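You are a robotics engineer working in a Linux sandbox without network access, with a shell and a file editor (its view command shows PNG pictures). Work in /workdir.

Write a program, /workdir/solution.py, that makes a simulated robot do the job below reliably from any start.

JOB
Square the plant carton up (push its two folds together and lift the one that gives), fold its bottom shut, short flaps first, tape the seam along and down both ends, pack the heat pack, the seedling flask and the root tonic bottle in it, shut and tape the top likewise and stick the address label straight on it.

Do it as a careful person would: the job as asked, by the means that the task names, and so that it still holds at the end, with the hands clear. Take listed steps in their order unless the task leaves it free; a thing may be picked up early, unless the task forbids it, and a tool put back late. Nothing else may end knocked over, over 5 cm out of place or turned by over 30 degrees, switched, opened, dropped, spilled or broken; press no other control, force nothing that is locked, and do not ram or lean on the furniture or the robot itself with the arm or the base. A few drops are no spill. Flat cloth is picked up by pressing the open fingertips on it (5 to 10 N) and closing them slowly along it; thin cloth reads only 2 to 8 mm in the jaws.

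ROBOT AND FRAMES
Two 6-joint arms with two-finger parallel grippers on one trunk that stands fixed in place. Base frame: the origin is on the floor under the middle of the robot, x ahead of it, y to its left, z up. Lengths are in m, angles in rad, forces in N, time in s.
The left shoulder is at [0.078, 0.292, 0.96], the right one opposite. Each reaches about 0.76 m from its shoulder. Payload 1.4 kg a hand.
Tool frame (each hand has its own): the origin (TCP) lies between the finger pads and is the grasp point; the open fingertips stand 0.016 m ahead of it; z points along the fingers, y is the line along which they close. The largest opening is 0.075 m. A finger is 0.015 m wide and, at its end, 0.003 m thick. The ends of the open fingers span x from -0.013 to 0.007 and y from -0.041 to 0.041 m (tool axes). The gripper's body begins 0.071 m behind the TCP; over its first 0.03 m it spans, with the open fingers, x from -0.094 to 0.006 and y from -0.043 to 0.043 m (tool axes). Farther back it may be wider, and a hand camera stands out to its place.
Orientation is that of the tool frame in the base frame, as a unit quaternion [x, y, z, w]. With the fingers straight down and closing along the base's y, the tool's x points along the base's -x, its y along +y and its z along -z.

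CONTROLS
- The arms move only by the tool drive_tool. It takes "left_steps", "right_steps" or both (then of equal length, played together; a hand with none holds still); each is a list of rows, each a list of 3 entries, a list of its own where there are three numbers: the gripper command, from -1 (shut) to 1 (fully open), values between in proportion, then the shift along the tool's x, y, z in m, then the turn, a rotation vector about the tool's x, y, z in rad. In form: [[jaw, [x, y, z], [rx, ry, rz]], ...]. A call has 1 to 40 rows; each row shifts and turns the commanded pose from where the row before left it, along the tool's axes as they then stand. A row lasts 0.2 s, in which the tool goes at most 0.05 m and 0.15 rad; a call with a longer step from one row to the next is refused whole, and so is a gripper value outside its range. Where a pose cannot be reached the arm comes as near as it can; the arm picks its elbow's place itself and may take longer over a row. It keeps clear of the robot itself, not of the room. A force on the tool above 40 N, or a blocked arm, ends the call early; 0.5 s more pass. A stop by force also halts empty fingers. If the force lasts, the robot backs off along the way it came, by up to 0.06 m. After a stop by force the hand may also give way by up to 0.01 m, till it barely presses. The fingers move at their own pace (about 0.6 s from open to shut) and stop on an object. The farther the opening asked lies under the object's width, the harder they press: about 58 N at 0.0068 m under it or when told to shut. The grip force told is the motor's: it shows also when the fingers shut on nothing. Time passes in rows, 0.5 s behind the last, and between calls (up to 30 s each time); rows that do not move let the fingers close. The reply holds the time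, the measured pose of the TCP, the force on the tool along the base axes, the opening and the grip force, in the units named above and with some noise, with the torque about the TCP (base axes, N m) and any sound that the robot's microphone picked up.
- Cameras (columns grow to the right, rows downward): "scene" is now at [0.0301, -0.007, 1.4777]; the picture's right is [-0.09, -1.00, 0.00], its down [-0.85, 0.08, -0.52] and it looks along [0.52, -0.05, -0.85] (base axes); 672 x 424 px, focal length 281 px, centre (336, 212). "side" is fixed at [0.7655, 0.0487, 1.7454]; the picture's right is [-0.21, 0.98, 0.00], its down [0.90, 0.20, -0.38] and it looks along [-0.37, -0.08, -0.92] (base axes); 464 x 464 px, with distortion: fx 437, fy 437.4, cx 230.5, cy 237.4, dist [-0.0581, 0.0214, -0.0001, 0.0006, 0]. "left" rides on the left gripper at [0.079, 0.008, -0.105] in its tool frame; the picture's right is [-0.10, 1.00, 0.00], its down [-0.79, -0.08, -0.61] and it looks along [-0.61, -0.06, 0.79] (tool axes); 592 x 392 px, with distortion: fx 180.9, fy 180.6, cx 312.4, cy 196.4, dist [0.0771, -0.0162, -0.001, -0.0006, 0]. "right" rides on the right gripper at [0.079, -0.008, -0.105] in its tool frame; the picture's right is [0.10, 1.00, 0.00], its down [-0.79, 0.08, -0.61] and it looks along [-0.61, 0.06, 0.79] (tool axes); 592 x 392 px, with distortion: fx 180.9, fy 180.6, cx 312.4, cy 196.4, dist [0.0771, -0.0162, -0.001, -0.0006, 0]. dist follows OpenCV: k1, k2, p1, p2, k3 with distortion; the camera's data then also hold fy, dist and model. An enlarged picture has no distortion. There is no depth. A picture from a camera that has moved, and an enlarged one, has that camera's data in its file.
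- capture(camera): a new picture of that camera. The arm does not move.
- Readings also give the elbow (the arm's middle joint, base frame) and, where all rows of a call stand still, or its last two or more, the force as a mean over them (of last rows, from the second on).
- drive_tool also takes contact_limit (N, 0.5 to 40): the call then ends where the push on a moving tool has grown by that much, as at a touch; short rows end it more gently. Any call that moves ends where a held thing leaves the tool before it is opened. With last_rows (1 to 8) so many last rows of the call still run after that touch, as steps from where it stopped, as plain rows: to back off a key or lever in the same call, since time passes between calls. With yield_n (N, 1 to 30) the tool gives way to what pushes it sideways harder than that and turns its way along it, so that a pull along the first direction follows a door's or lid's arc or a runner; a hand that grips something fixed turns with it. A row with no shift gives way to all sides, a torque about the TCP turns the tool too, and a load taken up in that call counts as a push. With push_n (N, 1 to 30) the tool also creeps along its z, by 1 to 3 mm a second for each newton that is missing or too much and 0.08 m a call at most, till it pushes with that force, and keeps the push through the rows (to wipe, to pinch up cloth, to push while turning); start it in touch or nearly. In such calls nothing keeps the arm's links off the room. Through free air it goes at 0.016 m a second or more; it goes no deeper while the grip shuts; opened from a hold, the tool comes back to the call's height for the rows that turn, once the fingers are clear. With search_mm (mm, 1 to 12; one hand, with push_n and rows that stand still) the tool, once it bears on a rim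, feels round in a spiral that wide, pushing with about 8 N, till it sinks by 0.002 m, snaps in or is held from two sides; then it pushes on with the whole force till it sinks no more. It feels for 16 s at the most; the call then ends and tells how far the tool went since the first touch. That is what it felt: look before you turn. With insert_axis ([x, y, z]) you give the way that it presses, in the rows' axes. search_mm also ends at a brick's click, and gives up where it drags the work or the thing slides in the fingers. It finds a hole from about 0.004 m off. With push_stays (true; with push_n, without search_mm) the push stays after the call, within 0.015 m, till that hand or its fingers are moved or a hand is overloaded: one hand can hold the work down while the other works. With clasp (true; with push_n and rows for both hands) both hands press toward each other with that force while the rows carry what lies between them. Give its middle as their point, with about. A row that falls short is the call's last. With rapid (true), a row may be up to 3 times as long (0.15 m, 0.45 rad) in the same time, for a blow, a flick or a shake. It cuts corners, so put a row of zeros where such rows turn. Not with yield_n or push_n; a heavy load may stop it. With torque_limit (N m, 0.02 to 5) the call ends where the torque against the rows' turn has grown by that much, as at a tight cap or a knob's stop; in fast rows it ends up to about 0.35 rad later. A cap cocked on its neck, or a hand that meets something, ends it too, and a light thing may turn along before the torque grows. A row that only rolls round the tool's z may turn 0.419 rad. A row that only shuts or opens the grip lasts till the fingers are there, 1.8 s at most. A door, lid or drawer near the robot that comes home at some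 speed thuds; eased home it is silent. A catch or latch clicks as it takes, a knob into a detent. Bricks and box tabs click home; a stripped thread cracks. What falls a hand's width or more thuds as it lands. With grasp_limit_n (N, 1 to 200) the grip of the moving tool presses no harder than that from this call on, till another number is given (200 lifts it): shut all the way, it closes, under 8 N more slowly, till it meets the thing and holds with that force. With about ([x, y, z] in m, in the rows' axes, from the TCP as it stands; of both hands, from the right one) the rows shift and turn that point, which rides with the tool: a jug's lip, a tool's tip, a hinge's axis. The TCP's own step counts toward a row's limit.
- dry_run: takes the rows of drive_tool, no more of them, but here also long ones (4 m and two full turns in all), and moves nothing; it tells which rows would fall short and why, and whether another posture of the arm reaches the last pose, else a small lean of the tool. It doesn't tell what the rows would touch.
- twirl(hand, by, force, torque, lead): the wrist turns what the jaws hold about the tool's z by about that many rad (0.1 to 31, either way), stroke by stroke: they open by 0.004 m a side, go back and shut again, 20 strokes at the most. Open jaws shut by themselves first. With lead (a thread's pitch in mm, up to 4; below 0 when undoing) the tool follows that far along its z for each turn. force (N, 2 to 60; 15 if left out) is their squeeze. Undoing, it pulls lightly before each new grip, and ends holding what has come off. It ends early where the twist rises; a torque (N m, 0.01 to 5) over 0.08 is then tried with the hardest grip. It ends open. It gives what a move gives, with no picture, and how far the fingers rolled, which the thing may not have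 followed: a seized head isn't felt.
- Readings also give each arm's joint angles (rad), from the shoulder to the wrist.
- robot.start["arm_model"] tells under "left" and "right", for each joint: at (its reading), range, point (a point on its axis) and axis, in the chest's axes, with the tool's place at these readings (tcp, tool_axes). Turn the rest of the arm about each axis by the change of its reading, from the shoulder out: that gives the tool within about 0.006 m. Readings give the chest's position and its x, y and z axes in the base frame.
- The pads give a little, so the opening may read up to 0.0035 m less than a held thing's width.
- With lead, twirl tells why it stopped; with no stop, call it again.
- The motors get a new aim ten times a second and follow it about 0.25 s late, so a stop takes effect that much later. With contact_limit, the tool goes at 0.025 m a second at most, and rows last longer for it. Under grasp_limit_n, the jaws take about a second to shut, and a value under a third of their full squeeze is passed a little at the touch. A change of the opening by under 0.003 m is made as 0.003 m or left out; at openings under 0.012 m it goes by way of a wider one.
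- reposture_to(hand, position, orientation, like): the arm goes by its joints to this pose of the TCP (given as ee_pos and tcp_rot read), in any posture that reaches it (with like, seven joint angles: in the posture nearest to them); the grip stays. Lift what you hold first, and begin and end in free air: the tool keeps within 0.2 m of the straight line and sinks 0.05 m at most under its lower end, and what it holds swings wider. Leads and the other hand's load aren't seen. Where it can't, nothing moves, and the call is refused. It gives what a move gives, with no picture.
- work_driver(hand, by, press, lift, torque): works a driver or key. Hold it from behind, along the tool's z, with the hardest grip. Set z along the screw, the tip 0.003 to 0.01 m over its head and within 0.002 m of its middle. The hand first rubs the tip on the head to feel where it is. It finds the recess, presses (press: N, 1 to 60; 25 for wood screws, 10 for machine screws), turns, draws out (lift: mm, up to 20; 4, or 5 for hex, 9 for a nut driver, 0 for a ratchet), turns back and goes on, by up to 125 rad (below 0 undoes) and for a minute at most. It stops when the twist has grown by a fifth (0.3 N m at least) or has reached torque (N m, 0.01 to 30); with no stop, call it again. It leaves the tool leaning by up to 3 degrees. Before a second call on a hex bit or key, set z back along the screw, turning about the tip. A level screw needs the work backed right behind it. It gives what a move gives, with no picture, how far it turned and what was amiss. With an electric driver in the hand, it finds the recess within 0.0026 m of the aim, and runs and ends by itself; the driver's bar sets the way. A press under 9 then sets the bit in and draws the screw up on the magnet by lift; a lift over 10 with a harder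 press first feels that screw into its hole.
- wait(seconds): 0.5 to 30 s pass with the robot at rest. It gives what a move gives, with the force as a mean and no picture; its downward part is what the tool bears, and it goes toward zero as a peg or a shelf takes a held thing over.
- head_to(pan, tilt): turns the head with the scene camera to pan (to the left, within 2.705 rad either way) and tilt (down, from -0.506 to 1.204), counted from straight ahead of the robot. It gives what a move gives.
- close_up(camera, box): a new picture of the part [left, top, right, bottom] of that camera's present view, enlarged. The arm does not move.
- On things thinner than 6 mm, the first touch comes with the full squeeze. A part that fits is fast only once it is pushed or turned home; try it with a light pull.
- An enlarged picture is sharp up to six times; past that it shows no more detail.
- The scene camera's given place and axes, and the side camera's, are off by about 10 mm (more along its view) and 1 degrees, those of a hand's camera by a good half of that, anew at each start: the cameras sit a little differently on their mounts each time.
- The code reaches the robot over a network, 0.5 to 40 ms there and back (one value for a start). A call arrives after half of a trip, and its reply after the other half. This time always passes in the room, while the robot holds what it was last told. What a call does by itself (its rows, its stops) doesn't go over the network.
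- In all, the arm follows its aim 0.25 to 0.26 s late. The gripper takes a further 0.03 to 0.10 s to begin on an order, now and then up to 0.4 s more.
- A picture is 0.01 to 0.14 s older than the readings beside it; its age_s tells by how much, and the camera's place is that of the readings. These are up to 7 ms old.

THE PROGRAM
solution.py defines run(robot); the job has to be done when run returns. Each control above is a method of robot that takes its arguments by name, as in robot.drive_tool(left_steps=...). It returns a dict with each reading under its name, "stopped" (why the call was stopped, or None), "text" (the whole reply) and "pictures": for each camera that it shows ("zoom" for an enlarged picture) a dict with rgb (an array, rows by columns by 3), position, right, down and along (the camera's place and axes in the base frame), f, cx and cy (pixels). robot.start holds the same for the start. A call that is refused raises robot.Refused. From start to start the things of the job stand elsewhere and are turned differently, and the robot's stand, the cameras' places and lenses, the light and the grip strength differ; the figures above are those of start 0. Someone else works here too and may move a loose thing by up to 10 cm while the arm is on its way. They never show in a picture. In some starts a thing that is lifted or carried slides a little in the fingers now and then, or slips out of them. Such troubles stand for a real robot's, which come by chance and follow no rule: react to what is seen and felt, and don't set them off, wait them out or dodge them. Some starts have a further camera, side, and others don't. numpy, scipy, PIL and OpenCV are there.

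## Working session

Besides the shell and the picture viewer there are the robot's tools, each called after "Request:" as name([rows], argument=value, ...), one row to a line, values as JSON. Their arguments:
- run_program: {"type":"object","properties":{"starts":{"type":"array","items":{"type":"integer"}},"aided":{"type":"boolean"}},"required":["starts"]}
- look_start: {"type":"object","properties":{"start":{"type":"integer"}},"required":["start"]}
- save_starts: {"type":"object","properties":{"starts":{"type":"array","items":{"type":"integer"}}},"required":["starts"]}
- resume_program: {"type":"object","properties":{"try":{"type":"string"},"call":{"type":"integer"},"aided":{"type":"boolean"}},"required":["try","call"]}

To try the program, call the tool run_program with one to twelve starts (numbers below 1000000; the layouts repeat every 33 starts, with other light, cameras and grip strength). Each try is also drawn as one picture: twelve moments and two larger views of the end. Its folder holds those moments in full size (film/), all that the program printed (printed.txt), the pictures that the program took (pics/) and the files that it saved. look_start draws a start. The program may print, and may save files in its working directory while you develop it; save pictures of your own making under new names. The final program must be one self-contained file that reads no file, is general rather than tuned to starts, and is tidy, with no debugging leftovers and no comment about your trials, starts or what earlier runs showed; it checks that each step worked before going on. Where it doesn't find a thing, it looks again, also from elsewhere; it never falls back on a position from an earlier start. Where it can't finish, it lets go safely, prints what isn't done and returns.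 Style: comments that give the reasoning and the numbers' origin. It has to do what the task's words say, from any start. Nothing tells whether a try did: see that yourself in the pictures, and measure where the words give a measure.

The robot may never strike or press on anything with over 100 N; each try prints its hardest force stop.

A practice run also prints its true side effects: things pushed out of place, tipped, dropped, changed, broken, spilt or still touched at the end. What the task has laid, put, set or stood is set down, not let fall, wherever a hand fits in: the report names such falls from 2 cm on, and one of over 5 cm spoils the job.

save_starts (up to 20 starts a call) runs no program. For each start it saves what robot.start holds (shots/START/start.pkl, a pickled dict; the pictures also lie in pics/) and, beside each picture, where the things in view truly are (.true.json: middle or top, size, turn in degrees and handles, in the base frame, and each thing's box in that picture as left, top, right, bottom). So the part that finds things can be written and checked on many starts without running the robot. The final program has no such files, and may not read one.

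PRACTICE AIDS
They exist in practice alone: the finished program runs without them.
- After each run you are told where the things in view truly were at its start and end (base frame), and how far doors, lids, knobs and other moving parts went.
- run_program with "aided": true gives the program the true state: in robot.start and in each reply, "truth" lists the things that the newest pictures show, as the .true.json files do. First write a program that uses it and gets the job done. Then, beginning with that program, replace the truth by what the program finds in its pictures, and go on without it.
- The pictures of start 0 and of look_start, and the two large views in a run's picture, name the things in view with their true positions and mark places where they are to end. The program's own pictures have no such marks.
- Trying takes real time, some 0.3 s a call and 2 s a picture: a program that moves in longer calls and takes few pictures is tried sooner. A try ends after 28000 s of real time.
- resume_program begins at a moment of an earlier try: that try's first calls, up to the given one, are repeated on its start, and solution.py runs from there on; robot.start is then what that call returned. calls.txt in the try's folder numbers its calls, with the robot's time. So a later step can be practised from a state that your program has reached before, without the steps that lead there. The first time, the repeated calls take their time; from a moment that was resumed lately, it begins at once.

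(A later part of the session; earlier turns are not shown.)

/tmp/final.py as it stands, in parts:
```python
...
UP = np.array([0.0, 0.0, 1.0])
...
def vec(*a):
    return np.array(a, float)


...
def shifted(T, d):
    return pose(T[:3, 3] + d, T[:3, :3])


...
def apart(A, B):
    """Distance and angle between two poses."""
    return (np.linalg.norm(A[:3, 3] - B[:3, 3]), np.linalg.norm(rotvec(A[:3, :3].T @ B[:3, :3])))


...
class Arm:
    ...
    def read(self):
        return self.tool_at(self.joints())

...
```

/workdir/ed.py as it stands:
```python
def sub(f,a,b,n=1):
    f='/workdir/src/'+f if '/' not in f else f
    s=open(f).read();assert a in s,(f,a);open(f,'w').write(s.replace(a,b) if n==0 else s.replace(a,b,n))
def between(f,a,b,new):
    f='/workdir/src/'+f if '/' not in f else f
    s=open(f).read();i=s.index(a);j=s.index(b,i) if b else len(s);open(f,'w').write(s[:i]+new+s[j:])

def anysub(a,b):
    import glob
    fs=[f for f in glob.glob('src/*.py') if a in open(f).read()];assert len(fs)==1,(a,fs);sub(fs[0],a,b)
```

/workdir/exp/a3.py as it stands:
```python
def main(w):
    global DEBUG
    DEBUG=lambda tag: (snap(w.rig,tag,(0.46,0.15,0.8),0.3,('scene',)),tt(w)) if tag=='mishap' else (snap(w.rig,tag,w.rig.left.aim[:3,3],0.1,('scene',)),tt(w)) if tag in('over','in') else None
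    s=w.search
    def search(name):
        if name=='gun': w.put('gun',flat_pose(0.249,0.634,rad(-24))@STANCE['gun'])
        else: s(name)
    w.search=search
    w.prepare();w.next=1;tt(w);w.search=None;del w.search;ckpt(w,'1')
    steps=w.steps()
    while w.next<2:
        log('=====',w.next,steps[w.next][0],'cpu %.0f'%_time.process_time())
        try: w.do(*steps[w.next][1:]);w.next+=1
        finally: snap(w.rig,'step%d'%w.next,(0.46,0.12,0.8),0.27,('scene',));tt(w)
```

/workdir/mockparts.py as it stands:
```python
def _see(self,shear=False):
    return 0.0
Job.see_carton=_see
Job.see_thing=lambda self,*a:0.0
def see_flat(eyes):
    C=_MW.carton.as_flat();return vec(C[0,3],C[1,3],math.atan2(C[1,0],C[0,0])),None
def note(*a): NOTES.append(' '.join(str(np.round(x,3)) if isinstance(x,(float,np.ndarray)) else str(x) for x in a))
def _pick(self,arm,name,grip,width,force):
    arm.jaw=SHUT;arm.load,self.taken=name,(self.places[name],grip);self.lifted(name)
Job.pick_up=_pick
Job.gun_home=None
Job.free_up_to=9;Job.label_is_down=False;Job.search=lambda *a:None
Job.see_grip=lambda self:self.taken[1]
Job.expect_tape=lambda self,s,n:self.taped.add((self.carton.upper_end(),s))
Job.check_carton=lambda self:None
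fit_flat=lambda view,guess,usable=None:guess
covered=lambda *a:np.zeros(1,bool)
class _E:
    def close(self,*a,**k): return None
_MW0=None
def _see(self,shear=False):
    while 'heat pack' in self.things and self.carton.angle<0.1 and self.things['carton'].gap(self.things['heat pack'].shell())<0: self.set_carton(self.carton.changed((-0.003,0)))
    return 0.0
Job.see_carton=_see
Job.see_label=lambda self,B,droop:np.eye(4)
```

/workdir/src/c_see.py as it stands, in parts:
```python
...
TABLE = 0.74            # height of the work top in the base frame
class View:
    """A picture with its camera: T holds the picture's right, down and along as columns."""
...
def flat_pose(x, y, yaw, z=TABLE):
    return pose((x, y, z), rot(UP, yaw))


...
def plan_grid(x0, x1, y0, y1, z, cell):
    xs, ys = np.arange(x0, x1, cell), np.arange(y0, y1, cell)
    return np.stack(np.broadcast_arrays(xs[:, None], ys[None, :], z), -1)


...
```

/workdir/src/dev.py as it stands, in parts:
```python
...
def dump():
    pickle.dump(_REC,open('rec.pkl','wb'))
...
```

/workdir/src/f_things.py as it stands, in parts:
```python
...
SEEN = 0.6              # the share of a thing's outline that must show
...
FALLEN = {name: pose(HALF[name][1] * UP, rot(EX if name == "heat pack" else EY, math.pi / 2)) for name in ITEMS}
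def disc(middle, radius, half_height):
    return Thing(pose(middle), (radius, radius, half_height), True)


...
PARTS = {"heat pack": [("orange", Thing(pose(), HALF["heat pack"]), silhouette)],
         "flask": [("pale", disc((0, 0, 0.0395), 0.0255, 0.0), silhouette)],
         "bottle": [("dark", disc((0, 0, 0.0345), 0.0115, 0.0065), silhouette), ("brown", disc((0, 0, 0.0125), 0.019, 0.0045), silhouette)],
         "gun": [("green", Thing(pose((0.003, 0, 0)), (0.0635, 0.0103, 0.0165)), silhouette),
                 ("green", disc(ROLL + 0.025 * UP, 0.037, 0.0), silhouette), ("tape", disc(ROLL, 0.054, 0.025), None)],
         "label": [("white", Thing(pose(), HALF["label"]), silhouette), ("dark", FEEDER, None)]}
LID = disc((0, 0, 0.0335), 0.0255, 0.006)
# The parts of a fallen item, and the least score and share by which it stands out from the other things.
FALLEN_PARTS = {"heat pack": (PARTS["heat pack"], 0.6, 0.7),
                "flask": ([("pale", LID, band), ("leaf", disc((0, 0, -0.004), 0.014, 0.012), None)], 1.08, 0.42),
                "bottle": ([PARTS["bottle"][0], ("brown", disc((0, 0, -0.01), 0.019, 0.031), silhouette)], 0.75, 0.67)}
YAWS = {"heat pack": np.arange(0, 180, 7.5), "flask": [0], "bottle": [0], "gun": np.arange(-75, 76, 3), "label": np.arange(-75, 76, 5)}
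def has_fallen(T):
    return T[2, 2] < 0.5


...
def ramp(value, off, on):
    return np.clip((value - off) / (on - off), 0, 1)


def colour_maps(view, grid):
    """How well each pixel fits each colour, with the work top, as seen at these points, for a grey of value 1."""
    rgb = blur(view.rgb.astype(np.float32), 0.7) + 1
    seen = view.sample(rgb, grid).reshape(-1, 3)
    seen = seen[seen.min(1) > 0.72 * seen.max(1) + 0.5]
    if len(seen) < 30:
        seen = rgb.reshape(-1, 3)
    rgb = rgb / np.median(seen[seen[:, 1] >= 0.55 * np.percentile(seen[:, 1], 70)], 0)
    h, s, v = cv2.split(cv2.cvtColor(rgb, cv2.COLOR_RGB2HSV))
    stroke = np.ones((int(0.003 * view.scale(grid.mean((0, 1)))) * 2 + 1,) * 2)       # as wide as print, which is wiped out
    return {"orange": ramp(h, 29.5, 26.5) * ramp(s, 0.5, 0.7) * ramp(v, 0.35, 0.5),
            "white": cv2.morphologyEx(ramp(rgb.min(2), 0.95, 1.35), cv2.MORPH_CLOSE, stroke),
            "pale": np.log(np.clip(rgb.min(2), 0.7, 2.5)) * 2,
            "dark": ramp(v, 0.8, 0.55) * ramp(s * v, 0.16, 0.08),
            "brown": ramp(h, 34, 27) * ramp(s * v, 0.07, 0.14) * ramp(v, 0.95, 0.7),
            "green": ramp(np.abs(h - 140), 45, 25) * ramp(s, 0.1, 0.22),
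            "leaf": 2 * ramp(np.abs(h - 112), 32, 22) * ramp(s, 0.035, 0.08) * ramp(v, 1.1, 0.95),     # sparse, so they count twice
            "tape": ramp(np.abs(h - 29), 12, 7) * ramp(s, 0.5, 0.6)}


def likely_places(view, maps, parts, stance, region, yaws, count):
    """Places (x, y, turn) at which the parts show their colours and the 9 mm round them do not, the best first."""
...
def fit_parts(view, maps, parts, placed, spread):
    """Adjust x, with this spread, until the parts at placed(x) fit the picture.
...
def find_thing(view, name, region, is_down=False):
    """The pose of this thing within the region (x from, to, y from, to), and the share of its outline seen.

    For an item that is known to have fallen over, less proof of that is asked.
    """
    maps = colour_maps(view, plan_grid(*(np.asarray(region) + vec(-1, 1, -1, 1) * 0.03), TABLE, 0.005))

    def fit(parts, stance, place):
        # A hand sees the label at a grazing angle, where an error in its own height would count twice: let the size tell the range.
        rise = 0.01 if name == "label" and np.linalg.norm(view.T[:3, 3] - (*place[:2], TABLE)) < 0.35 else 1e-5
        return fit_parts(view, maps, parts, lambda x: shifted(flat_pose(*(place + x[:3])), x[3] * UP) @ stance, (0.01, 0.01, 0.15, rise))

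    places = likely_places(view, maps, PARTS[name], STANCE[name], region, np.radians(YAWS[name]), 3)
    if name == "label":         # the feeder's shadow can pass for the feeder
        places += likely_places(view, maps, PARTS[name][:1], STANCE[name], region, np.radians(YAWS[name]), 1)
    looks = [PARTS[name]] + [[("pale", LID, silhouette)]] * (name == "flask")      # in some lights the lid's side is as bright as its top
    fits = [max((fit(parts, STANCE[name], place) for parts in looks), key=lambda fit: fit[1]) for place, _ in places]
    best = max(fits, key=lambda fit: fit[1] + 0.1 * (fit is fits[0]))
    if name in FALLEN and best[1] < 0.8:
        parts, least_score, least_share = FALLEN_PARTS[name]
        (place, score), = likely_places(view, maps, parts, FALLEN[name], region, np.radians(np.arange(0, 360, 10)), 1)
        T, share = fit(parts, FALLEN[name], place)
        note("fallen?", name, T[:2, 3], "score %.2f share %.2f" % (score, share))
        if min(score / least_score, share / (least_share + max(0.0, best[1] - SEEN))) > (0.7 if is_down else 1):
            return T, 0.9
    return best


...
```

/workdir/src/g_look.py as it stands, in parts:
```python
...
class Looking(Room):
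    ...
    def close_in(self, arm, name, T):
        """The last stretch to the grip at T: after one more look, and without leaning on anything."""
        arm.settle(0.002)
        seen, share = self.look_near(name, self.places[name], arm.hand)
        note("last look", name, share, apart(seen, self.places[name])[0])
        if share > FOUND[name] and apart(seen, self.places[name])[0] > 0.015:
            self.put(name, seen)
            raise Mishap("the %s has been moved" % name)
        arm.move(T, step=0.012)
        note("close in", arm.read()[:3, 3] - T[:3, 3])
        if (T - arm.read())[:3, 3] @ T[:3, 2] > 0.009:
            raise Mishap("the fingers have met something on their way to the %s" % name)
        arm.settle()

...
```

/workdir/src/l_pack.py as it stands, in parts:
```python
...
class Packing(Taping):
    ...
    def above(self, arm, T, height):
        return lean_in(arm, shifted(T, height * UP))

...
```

```bash
cd /workdir && cat tools.py | head -30; ls runs/*/v_*bott.pkl | wc -l; cat > /tmp/fb.py <<'EOF'
import glob,pickle,sys
src=''.join(open(f).read() for f in sorted(glob.glob('src/[a-f]_*.py')))
exec(src)
rows=[]
for f in sorted(glob.glob('runs/*/v_*bott.pkl')):
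    try: d,name,region,r,old,t=pickle.load(open(f,'rb'))
    except Exception as e: continue
    b=t.get('root tonic bottle')
    if b is None: continue
    c=np.array(b['centre']);ins=region[0]<c[0]<region[1] and region[2]<c[1]<region[3]
    rows.append((f,b.get('tilt',0),ins,d['f'][0]<200))
print(len(rows),sum(r[1]>60 and r[2] for r in rows),sum(r[1]>60 and r[2] and r[3] for r in rows))
pickle.dump(rows,open('/tmp/fbrows.pkl','wb'))
print(sorted(set(r[0].split('/')[1] for r in rows if r[1]>60 and r[2])))
EOF
python3 /tmp/fb.py
```

```text
import json,glob,pickle,os,sys
TOLD=0.03
for _f in ("/tmp/a.png","/tmp/b.png"):
    if os.path.exists(_f): os.remove(_f)
for f in sorted(glob.glob('/workdir/src/[a-d]_*.py'))+sorted(glob.glob('/workdir/src/[e-y]_*.py')): exec(compile(open(f).read(),f,'exec'))
np.set_printoptions(precision=4,suppress=True,linewidth=170)
def lastrun(k=1): return sorted(glob.glob('/workdir/runs/*'),key=lambda s:int(s.split('/')[-1].split('_')[0]))[-k]
def rundir(n): return glob.glob('/workdir/runs/%03d_*'%n)[0]
def loadpic(f):
    d=json.load(open(f[:-4]+'.json')); d['rgb']=cv2.imread(f)[:,:,::-1].copy(); return d
def save(im,f='/tmp/a.png'): cv2.imwrite(f,im[:,:,::-1] if im.ndim==3 else im)
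def ortho(v,x0,x1,y0,y1,z,res=0.0005,grid=0.05):
    xs=np.arange(x1,x0,-res);ys=np.arange(y1,y0,-res)
    P=np.stack(np.broadcast_arrays(xs[:,None],ys[None,:],z),-1)
    im=v.sample(v.rgb,P)
    if grid:
        for x in np.arange(math.ceil(x0/grid)*grid,x1,grid):
            r=int(round((x1-x)/res));cv2.line(im,(0,r),(im.shape[1],r),(0,255,255),1) if 0 else im.__setitem__((slice(r,r+1),slice(None,None,6)),(0,255,255));cv2.putText(im,'%.2f'%x,(0,r-2),0,0.4,(255,255,0),1)
        for y in np.arange(math.ceil(y0/grid)*grid,y1,grid):
            c=int(round((y1-y)/res));im[::6,c:c+1]=(0,255,255);cv2.putText(im,'%.2f'%y,(c+2,12),0,0.4,(255,255,0),1)
    return im
def note(*a): print(*a)
def rundir(n,start=None): return glob.glob('/workdir/runs/%03d_start%s'%(n,'*' if start is None else start))[0]
def recpics(R):
    """records of a run with their pictures attached"""
    rec=pickle.load(open(R+'/rec.pkl','rb'));fs=sorted((f for f in glob.glob(R+'/pics/*.png') if not os.path.basename(f).startswith('000')),key=lambda f:int(os.path.basename(f).split('_')[0]))
    rs=[r for r in rec if r['pics']];fs=fs[len(fs)-len(rs):]
    for r,f in zip(rs,fs): r['file']=f
    return rs
def mpose(r,h): return pose(r['last'][h+'_ee_pos'],Rotation.from_quat(r['last'][h+'_tcp_rot']).as_matrix())
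512
508 52 10
['087_start39', '101_start67', '114_start177', '157_start281', '158_start281', '159_start281']
```

```bash
cd /workdir && cat > /tmp/fb2.py <<'EOF'
exec(open('tools.py').read())
note=lambda *a:None
rows=pickle.load(open('/tmp/fbrows.pkl','rb'))
rng=np.random.default_rng(0)
pos=[r for r in rows if r[1]>60 and r[2]]
neg=[r for r in rows if not r[2]];neg=[neg[i] for i in rng.permutation(len(neg))[:60]]
cap=PARTS['bottle'][0]
variants={'old':[cap,("brown",disc((0,0,-0.01),0.019,0.031),silhouette)],
 'mix':[cap,("tonic",disc((0,0,-0.01),0.019,0.031),silhouette)],
 'mix+':[cap,("tonic",disc((0,0,-0.01),0.019,0.031),silhouette),("brown",disc((0,0,0.0125),0.019,0.0045),None)]}
for tag,rs in(('pos',pos),('neg',neg)):
  out={k:[] for k in variants}
  for r in rs:
    d,name,region,res,old,t=pickle.load(open(r[0],'rb'));v=View.__new__(View);v.__dict__.update(d)
    maps=colour_maps(v,plan_grid(*(np.asarray(region)+vec(-1,1,-1,1)*0.03),TABLE,0.005))
    maps['tonic']=np.maximum(maps['brown'],maps['white'])
    c=np.array(t['root tonic bottle']['centre'])
    s=''
    for k,parts in variants.items():
        (place,score),=likely_places(v,maps,parts,FALLEN['bottle'],region,np.radians(np.arange(0,360,10)),1)
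        T,share=fit_parts(v,maps,parts,lambda x:shifted(flat_pose(*(place+x[:3])),x[3]*UP)@FALLEN['bottle'],(0.01,0.01,0.15,1e-5))
        e=np.linalg.norm(T[:2,3]-c[:2]);out[k].append((score,share,e));s+=' | %.2f %.2f %3.0f'%(score,share,e*1000)
    if tag=='pos': print(r[0][5:22],'H' if r[3] else 'S',s)
  if tag=='neg':
    for k in out: print(k,sorted([(round(float(a),2),round(float(b),2)) for a,b,_ in out[k]],key=lambda p:-p[0]*p[1])[:8])
EOF
timeout 560 python3 /tmp/fb2.py 2>&1 | awk 'NR%2==1 || /^(old|mix)/'
```

```text
087_start39/v_177 S  | 0.73 0.21  79 | 0.82 0.29  90 | 0.84 0.24   7
087_start39/v_217 S  | 0.72 0.20  80 | 0.83 0.32  90 | 0.84 0.24   7
087_start39/v_261 S  | 0.72 0.21  79 | 0.83 0.27  87 | 0.85 0.28   7
087_start39/v_305 S  | 0.73 0.21  79 | 0.83 0.31  90 | 0.85 0.24   7
101_start67/v_284 S  | 0.66 0.34  89 | 1.05 0.45  62 | 1.09 0.41  11
101_start67/v_339 S  | 0.67 0.23  52 | 1.01 0.62  14 | 1.11 0.48  11
101_start67/v_393 S  | 0.68 0.29  53 | 1.00 0.60  14 | 1.09 0.59  14
114_start177/v_28 S  | 1.07 0.70   9 | 0.97 0.68   9 | 1.20 0.65   9
114_start177/v_32 S  | 1.20 0.74   9 | 1.16 0.74   9 | 1.57 0.72   7
114_start177/v_37 S  | 1.20 0.74   9 | 1.15 0.73   9 | 1.54 0.72   7
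114_start177/v_48 S  | 1.19 0.73   7 | 1.17 0.73   7 | 1.60 0.73   7
114_start177/v_52 S  | 1.19 0.73   7 | 1.17 0.73   7 | 1.61 0.73   7
114_start177/v_57 S  | 1.18 0.73   7 | 1.17 0.71   7 | 1.61 0.71   7
114_start177/v_61 S  | 1.17 0.67   8 | 1.17 0.67   7 | 1.62 0.67   7
157_start281/v_06 S  | 1.07 0.69  10 | 1.49 0.80   9 | 2.00 0.80   9
158_start281/v_06 S  | 1.06 0.70  10 | 1.48 0.80   9 | 2.01 0.80   9
158_start281/v_07 H  | 1.06 0.64  11 | 1.20 0.66  11 | 1.92 0.66  11
158_start281/v_10 S  | 0.79 0.52  10 | 1.10 0.52  10 | 1.78 0.52  10
159_start281/v_06 S  | 1.06 0.70   9 | 1.47 0.81   9 | 2.02 0.81   9
159_start281/v_07 H  | 0.95 0.62  10 | 1.10 0.63  10 | 1.84 0.63  10
159_start281/v_10 H  | 0.92 0.31  11 | 0.92 0.47   8 | 1.39 0.47   8
159_start281/v_10 H  | 0.65 0.23  56 | 0.72 0.25  59 | 1.07 0.19  46
159_start281/v_10 S  | 0.91 0.54   9 | 1.12 0.54   9 | 1.71 0.54   9
159_start281/v_12 S  | 0.85 0.47   9 | 1.07 0.47   9 | 1.70 0.47   9
159_start281/v_12 S  | 0.83 0.30  26 | 0.97 0.33  26 | 1.51 0.46   9
159_start281/v_13 S  | 0.86 0.48   9 | 1.07 0.48   9 | 1.70 0.50   9
old [(1.16, 0.61), (1.14, 0.62), (1.12, 0.61), (1.09, 0.61), (1.1, 0.6), (1.09, 0.59), (1.09, 0.59), (1.08, 0.59)]
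mix [(1.07, 0.62), (1.07, 0.61), (1.07, 0.6), (1.05, 0.61), (1.06, 0.59), (1.03, 0.59), (1.04, 0.58), (1.05, 0.57)]
mix+ [(1.38, 0.62), (1.39, 0.6), (1.36, 0.6), (1.34, 0.59), (1.29, 0.61), (1.33, 0.59), (1.24, 0.57), (1.37, 0.51)]
```

```bash
cd /workdir && sed -i "s/^neg=.*/neg=[r for r in rows if r[2] and r[1]<20];print(len(neg));neg=[neg[i] for i in rng.permutation(len(neg))[:70]];pos=[]/; s/out\[k\].append((score,share,e))/out[k].append((score,share,res[1]))/; s/(round(float(a),2),round(float(b),2)) for a,b,_/(round(float(a),2),round(float(b),2),round(float(c),2)) for a,b,c/; s/\[:8\]/[:14]/" /tmp/fb2.py && timeout 560 python3 /tmp/fb2.py 2>&1
```

```text
260
old [(1.51, 0.88, 0.9), (1.44, 0.72, 0.74), (1.44, 0.71, 0.74), (1.45, 0.7, 0.73), (1.35, 0.63, 0.73), (1.35, 0.62, 0.73), (1.35, 0.62, 0.73), (1.31, 0.6, 0.74), (1.31, 0.6, 0.74), (1.31, 0.6, 0.74), (1.3, 0.6, 0.73), (1.07, 0.56, 0.78), (1.09, 0.53, 0.81), (0.99, 0.44, 0.82)]
mix [(1.5, 0.88, 0.9), (1.42, 0.72, 0.74), (1.42, 0.72, 0.74), (1.43, 0.7, 0.73), (1.35, 0.63, 0.73), (1.35, 0.62, 0.73), (1.35, 0.62, 0.73), (1.31, 0.6, 0.74), (1.3, 0.6, 0.74), (1.3, 0.6, 0.74), (1.29, 0.6, 0.73), (1.06, 0.55, 0.78), (1.09, 0.52, 0.81), (0.95, 0.45, 0.85)]
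mix+ [(1.97, 0.88, 0.9), (1.87, 0.72, 0.74), (1.86, 0.72, 0.74), (1.88, 0.71, 0.73), (1.65, 0.63, 0.73), (1.66, 0.62, 0.73), (1.64, 0.62, 0.73), (1.69, 0.6, 0.74), (1.68, 0.6, 0.74), (1.66, 0.6, 0.73), (1.66, 0.6, 0.74), (1.38, 0.55, 0.78), (1.43, 0.46, 0.85), (1.43, 0.44, 0.81)]
```

```bash
cd /workdir && python3 - <<'EOF'
exec(open('ed.py').read())
sub('f_things.py','''# The parts of a fallen item, and the least score and share by which it stands out from the other things.
FALLEN_PARTS = {"heat pack": (PARTS["heat pack"], 0.6, 0.7),
                "flask": ([("pale", LID, band), ("leaf", disc((0, 0, -0.004), 0.014, 0.012), None)], 1.08, 0.42),
                "bottle": ([PARTS["bottle"][0], ("brown", disc((0, 0, -0.01), 0.019, 0.031), silhouette)], 0.75, 0.67)}''',
'''# The parts of a fallen item; the least score and share by which it stands out from the other things; and the lead that
# its share needs over a standing one's, which looks much the same from above.
FALLEN_PARTS = {"heat pack": (PARTS["heat pack"], 0.6, 0.7, 0.1),
                "flask": ([("pale", LID, band), ("leaf", disc((0, 0, -0.004), 0.014, 0.012), None)], 1.08, 0.42, -0.18),
                "bottle": ([PARTS["bottle"][0], ("brown", PARTS["bottle"][1][1], None),
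                            ("labelled", disc((0, 0, -0.01), 0.019, 0.031), silhouette)], 1.45, 0.45, 0.07)}''')
sub('f_things.py','''    return {"orange": ramp(h, 29.5, 26.5) * ramp(s, 0.5, 0.7) * ramp(v, 0.35, 0.5),
            "white": cv2.morphologyEx(ramp(rgb.min(2), 0.95, 1.35), cv2.MORPH_CLOSE, stroke),
''','''    white = cv2.morphologyEx(ramp(rgb.min(2), 0.95, 1.35), cv2.MORPH_CLOSE, stroke)
    brown = ramp(h, 34, 27) * ramp(s * v, 0.07, 0.14) * ramp(v, 0.95, 0.7)
    return {"white": white, "brown": brown, "labelled": np.maximum(white, brown),
            "orange": ramp(h, 29.5, 26.5) * ramp(s, 0.5, 0.7) * ramp(v, 0.35, 0.5),
''')
sub('f_things.py','''            "brown": ramp(h, 34, 27) * ramp(s * v, 0.07, 0.14) * ramp(v, 0.95, 0.7),
''','')
sub('f_things.py','parts, least_score, least_share = FALLEN_PARTS[name]','parts, least_score, least_share, lead = FALLEN_PARTS[name]')
sub('f_things.py','''        if min(score / least_score, share / (least_share + max(0.0, best[1] - SEEN))) > (0.7 if is_down else 1):''',
'''        if min(score / least_score, share / least_share) > (0.7 if is_down else 1) and share > best[1] + lead:''')
EOF
grep -n '"brown"\]\|colour_maps' src/*.py | cut -c1-150; ./mk exp/a3.py
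```

```text
src/f_things.py:66:def colour_maps(view, grid):
src/f_things.py:141:    maps = colour_maps(view, plan_grid(*(np.asarray(region) + vec(-1, 1, -1, 1) * 0.03), TABLE, 0.005))
src/k_tape.py:78:        maps = colour_maps(view, plan_grid(0.3, 0.6, -0.2, 0.2, TABLE, 0.01))
src/m_label.py:32:    white, scale = blur(colour_maps(view, plan_grid(0.3, 0.65, -0.2, 0.2, TABLE, 0.01))["white"], 0.7), view.scale(B[:3, 3])
```

Request:
resume_program(try="153_start281", call=169, aided=true)

```text
start 281: the program ran to its end; ended at 358 s after 133 calls; force stops 0; side effects: none; picture: runs/160_start281/film.png
truly, at the start (base frame, m): plant carton middle [0.467, 0.049, 0.742], turned -86.0 degrees; heat pack middle [0.593, 0.217, 0.751], turned 60.0 degrees; plant carton inside top [0.418, 0.046, 0.818], turned -86.0 degrees; seedling flask middle [0.442, 0.234, 0.779], turned 173.0 degrees; root tonic bottle middle [0.711, 0.214, 0.781], turned 143.0 degrees; address label middle [0.585, -0.263, 0.815], turned -128.0 degrees; plant carton back bottom flap middle [0.383, -0.106, 0.751], turned to 0.0 degrees (shut 90.0, open 0.0); plant carton left bottom flap middle [0.375, 0.079, 0.748], turned to 0.0 degrees (shut 90.0, open 0.0); plant carton front bottom flap middle [0.374, 0.044, 0.742], turned to 0.0 degrees (shut 90.0, open 0.0); plant carton left wall middle [0.465, 0.085, 0.748], turned to 2.0 degrees (shut 90.0, open 0.0); plant carton back wall middle [0.477, -0.1, 0.751], turned to 178.0 degrees (shut 90.0, open 0.0); green tape gun middle [0.517, 0.37, 0.769], turned 1.0 degrees; plant carton left top flap middle [0.555, 0.09, 0.748], turned to 0.0 degrees (shut 90.0, open 0.0); plant carton back top flap middle [0.57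, -0.094, 0.751], turned to 0.0 degrees (shut 90.0, open 0.0); plant carton front top flap middle [0.561, 0.055, 0.742], turned to 0.0 degrees (shut 90.0, open 0.0)
truly, at the end (base frame, m): plant carton middle [0.467, 0.049, 0.742], turned -86.0 degrees; heat pack middle [0.563, 0.389, 0.751], turned 12.0 degrees; plant carton inside top [0.418, 0.046, 0.818], turned -86.0 degrees; seedling flask middle [0.342, 0.39, 0.779], turned -173.0 degrees; root tonic bottle middle [0.444, 0.392, 0.781], turned -67.0 degrees; address label middle [0.585, -0.263, 0.815], turned -128.0 degrees; green tape gun middle [0.249, 0.634, 0.769], turned -24.0 degrees; pot deck middle [0.518, -0.595, 0.754], turned -2.0 degrees; parts block middle [0.408, -0.82, 0.748], turned -90.0 degrees; level float middle [0.408, -0.863, 0.789], turned -90.0 degrees
truly, parts that move: plant carton back bottom flap turns from 90 (shut) to 0 (open) degrees: 0 at the start, 0 to 0 on the way, 0 at the end; plant carton left bottom flap turns from 90 (shut) to 0 (open) degrees: 0 at the start, 0 to 0 on the way, 0 at the end; plant carton front bottom flap turns from 90 (shut) to 0 (open) degrees: 0 at the start, 0 to 0 on the way, 0 at the end; plant carton left wall turns from 90 (shut) to 0 (open) degrees: 2 at the start, 2 to 2 on the way, 2 at the end; plant carton back wall turns from 90 (shut) to 0 (open) degrees: 178 at the start, 178 to 178 on the way, 178 at the end; plant carton left top flap turns from 90 (shut) to 0 (open) degrees: 0 at the start, 0 to 0 on the way, 0 at the end; plant carton back top flap turns from 90 (shut) to 0 (open) degrees: 0 at the start, 0 to 0 on the way, 0 at the end; plant carton front top flap turns from 90 (shut) to 0 (open) degrees: 0 at the start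, 0 to 0 on the way, 0 at the end
```

```bash
cd /workdir && sed -n '/=====/,$p' runs/160_start281/log.txt | cut -c1-200 | grep -v "scene \[\|^   T" | head -40; grep CKPT runs/154_start282/log.txt; ./md 154 282 2 1 ""
```

```text
===== 1 make room cpu 18
[66] room -0.00029187153714159983 0.43029187153714177
[66] spot bottle [0.428 0.395] -0.006155585239638772
[66] spot bottle [0.468 0.355] 0.015
[66] fetch bottle 0.007103365262185912
[66] spot bottle [0.468 0.355] 0.015
[69] fallen? bottle [0.6872 0.2169] score 2.09 share 0.89
[69] see bottle left [0.6872 0.2169] -86.61195624953947 share 0.90 moved 0.0011
[75] fallen? bottle [0.6905 0.2165] score 1.85 share 0.70
[75] last look bottle 0.9 0.0033034399550874558
[76] close in [ 0.0009 -0.0009  0.004 ]
[81] pick bottle 0.0366 0.038
   I heat pack [0.563, 0.389, 0.751] y12 t0; flask [0.342, 0.39, 0.779] y-173 t0; bottle [0.463, 0.352, 0.808] y103 t91; label [0.585, -0.263, 0.815] y-128 t0; gun [0.156, 0.655, 0.769] y-24 t0;
[88] down bottle [0.0006 0.0005 0.0027]
   I heat pack [0.563, 0.389, 0.751] y12 t0; flask [0.342, 0.39, 0.779] y-173 t0; bottle [0.463, 0.353, 0.759] y104 t91; label [0.585, -0.263, 0.815] y-128 t0; gun [0.156, 0.655, 0.769] y-24 t0;
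[95] carton False [ 0.482  -0.0227  0.7461] 2.0 [79691] fill 0.954 off 0.0019
[99] fallen? bottle [0.4717 0.3546] score 1.76 share 0.46
[99] spot bottle [0.448 0.395] 0.015
[99] fetch bottle 0.015
[99] spot bottle [0.448 0.395] 0.015
[102] fallen? bottle [0.4705 0.3559] score 1.40 share 0.48
[102] see bottle left [0.4705 0.3559] -171.0090939127028 share 0.90 moved 0.0017
[105] fallen? bottle [0.481  0.3671] score 1.01 share 0.34
[105] last look bottle 0.1111111111111111 0.05909199794860294
[106] close in [-0.0003  0.002   0.0005]
[109] pick bottle 0.0366 0.038
   I heat pack [0.563, 0.389, 0.751] y12 t0; flask [0.342, 0.39, 0.779] y-173 t0; bottle [0.445, 0.393, 0.834] y-67 t1; label [0.585, -0.263, 0.815] y-128 t0; gun [0.156, 0.655, 0.769] y-24 t0;
[116] down bottle [ 0.0026 -0.0008  0.0003]
   I heat pack [0.563, 0.389, 0.751] y12 t0; flask [0.342, 0.39, 0.779] y-173 t0; bottle [0.444, 0.393, 0.781] y-67 t1; label [0.585, -0.263, 0.815] y-128 t0; gun [0.156, 0.655, 0.769] y-24 t0;
[123] carton False [ 0.482  -0.0227  0.7461] 2.0 [80464] fill 0.953 off 0.0000
[128] carton False [ 0.482  -0.0227  0.7461] 2.0 [80561] fill 0.954 off 0.0000
   I heat pack [0.563, 0.389, 0.751] y12 t0; flask [0.342, 0.39, 0.779] y-173 t0; bottle [0.444, 0.392, 0.781] y-67 t0; label [0.585, -0.263, 0.815] y-128 t0; gun [0.156, 0.655, 0.769] y-24 t0;
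CKPT 0 70
CKPT 1 94
CKPT 2 192
resume try runs/154_start282 call 192
```

```bash
cd /workdir && python3 - <<'EOF'
exec(open('ed.py').read())
sub('g_look.py','apart(seen, self.places[name])[0] > 0.015:','apart(seen, self.places[name])[0] > (0.03 if has_fallen(seen) else 0.015):')
EOF
./md 154 282 2 1 ""
```

```text
resume try runs/154_start282 call 192
```

Request:
resume_program(try="154_start282", call=192, aided=true)

```text
start 282: the program ran to its end; ended at 568 s after 188 calls; force stops 0; side effects: none; picture: runs/161_start282/film.png
truly, at the start (base frame, m): heat pack middle [0.587, 0.308, 0.751], turned -7.0 degrees; plant carton inside top [0.426, 0.137, 0.818], turned -100.0 degrees; seedling flask middle [0.386, 0.306, 0.779], turned 151.0 degrees; root tonic bottle middle [0.68, 0.108, 0.781], turned -26.0 degrees; address label middle [0.424, -0.217, 0.815], turned -93.0 degrees; plant carton left bottom flap middle [0.392, 0.179, 0.748], turned to 0.0 degrees (shut 90.0, open 0.0); plant carton front bottom flap middle [0.382, 0.146, 0.742], turned to 0.0 degrees (shut 90.0, open 0.0); label feeder middle [0.45, -0.219, 0.777], turned -93.0 degrees; plant carton left wall middle [0.481, 0.163, 0.748], turned to 2.0 degrees (shut 90.0, open 0.0); plant carton back bottom flap middle [0.355, -0.002, 0.751], turned to 0.0 degrees (shut 90.0, open 0.0); pot deck middle [0.518, -0.545, 0.754], turned -2.0 degrees; green tape gun middle [0.499, 0.428, 0.769], turned -2.0 degrees; plant carton left top flap middle [0.569, 0.147, 0.748], turned to 0.0 degrees (shut 90.0, open 0.0); plant carton right bottom flap middle [0.352, -0.037, 0.744], turned to -0.0 degrees (shut 90.0, open 0.0); plant carton front top flap middle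 [0.567, 0.111, 0.742], turned to 0.0 degrees (shut 90.0, open 0.0); plant carton back wall middle [0.447, -0.019, 0.751], turned to 178.0 degrees (shut 90.0, open 0.0)
truly, at the end (base frame, m): plant carton middle [0.532, 0.165, 0.742], turned -88.0 degrees; heat pack middle [0.554, 0.431, 0.751], turned 15.0 degrees; plant carton inside top [0.483, 0.163, 0.818], turned -88.0 degrees; seedling flask middle [0.339, 0.433, 0.779], turned -176.0 degrees; root tonic bottle middle [0.443, 0.435, 0.781], turned 13.0 degrees; address label middle [0.424, -0.217, 0.815], turned -93.0 degrees; green tape gun middle [0.244, 0.675, 0.769], turned -19.0 degrees; pot deck middle [0.518, -0.545, 0.754], turned -2.0 degrees; parts block middle [0.408, -0.77, 0.748], turned -90.0 degrees; plant carton left bottom flap middle [0.438, 0.274, 0.819], turned to 1.2 degrees (shut 90.0, open 0.0); level float middle [0.408, -0.813, 0.789], turned -90.0 degrees; level tube middle [0.408, -0.862, 0.78], turned -90.0 degrees; plant carton left wall middle [0.528, 0.278, 0.819], turned to 90.7 degrees (shut 90.0, open 0.0); label feeder middle [0.45, -0.219, 0.777], turned -93.0 degrees; plant carton back bottom flap middle [0.439, 0.164, 0.9], turned to -6.2 degrees (shut 90.0, open 0.0)
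truly, parts that move: plant carton left bottom flap turns from 90 (shut) to 0 (open) degrees: 0 at the start, 0 to 1.3 on the way, 1.2 at the end; plant carton front bottom flap turns from 90 (shut) to 0 (open) degrees: 0 at the start, -0.4 to 0.2 on the way, -0 at the end; plant carton left wall turns from 90 (shut) to 0 (open) degrees: 2 at the start, 2 to 135 on the way, 90.7 at the end; plant carton back bottom flap turns from 90 (shut) to 0 (open) degrees: 0 at the start, -19.5 to 0.6 on the way, -6.2 at the end; plant carton left top flap turns from 90 (shut) to 0 (open) degrees: 0 at the start, 0 to 0 on the way, 0 at the end; plant carton right bottom flap turns from 90 (shut) to 0 (open) degrees: -0 at the start, -4.3 to 0.5 on the way, 0 at the end; plant carton front top flap turns from 90 (shut) to 0 (open) degrees: 0 at the start, 0 to 0.2 on the way, 0.2 at the end; plant carton back wall turns from 90 (shut) to 0 (open) degrees: 178 at the start, 45 to 178 on the way, 89.3 at the end
```

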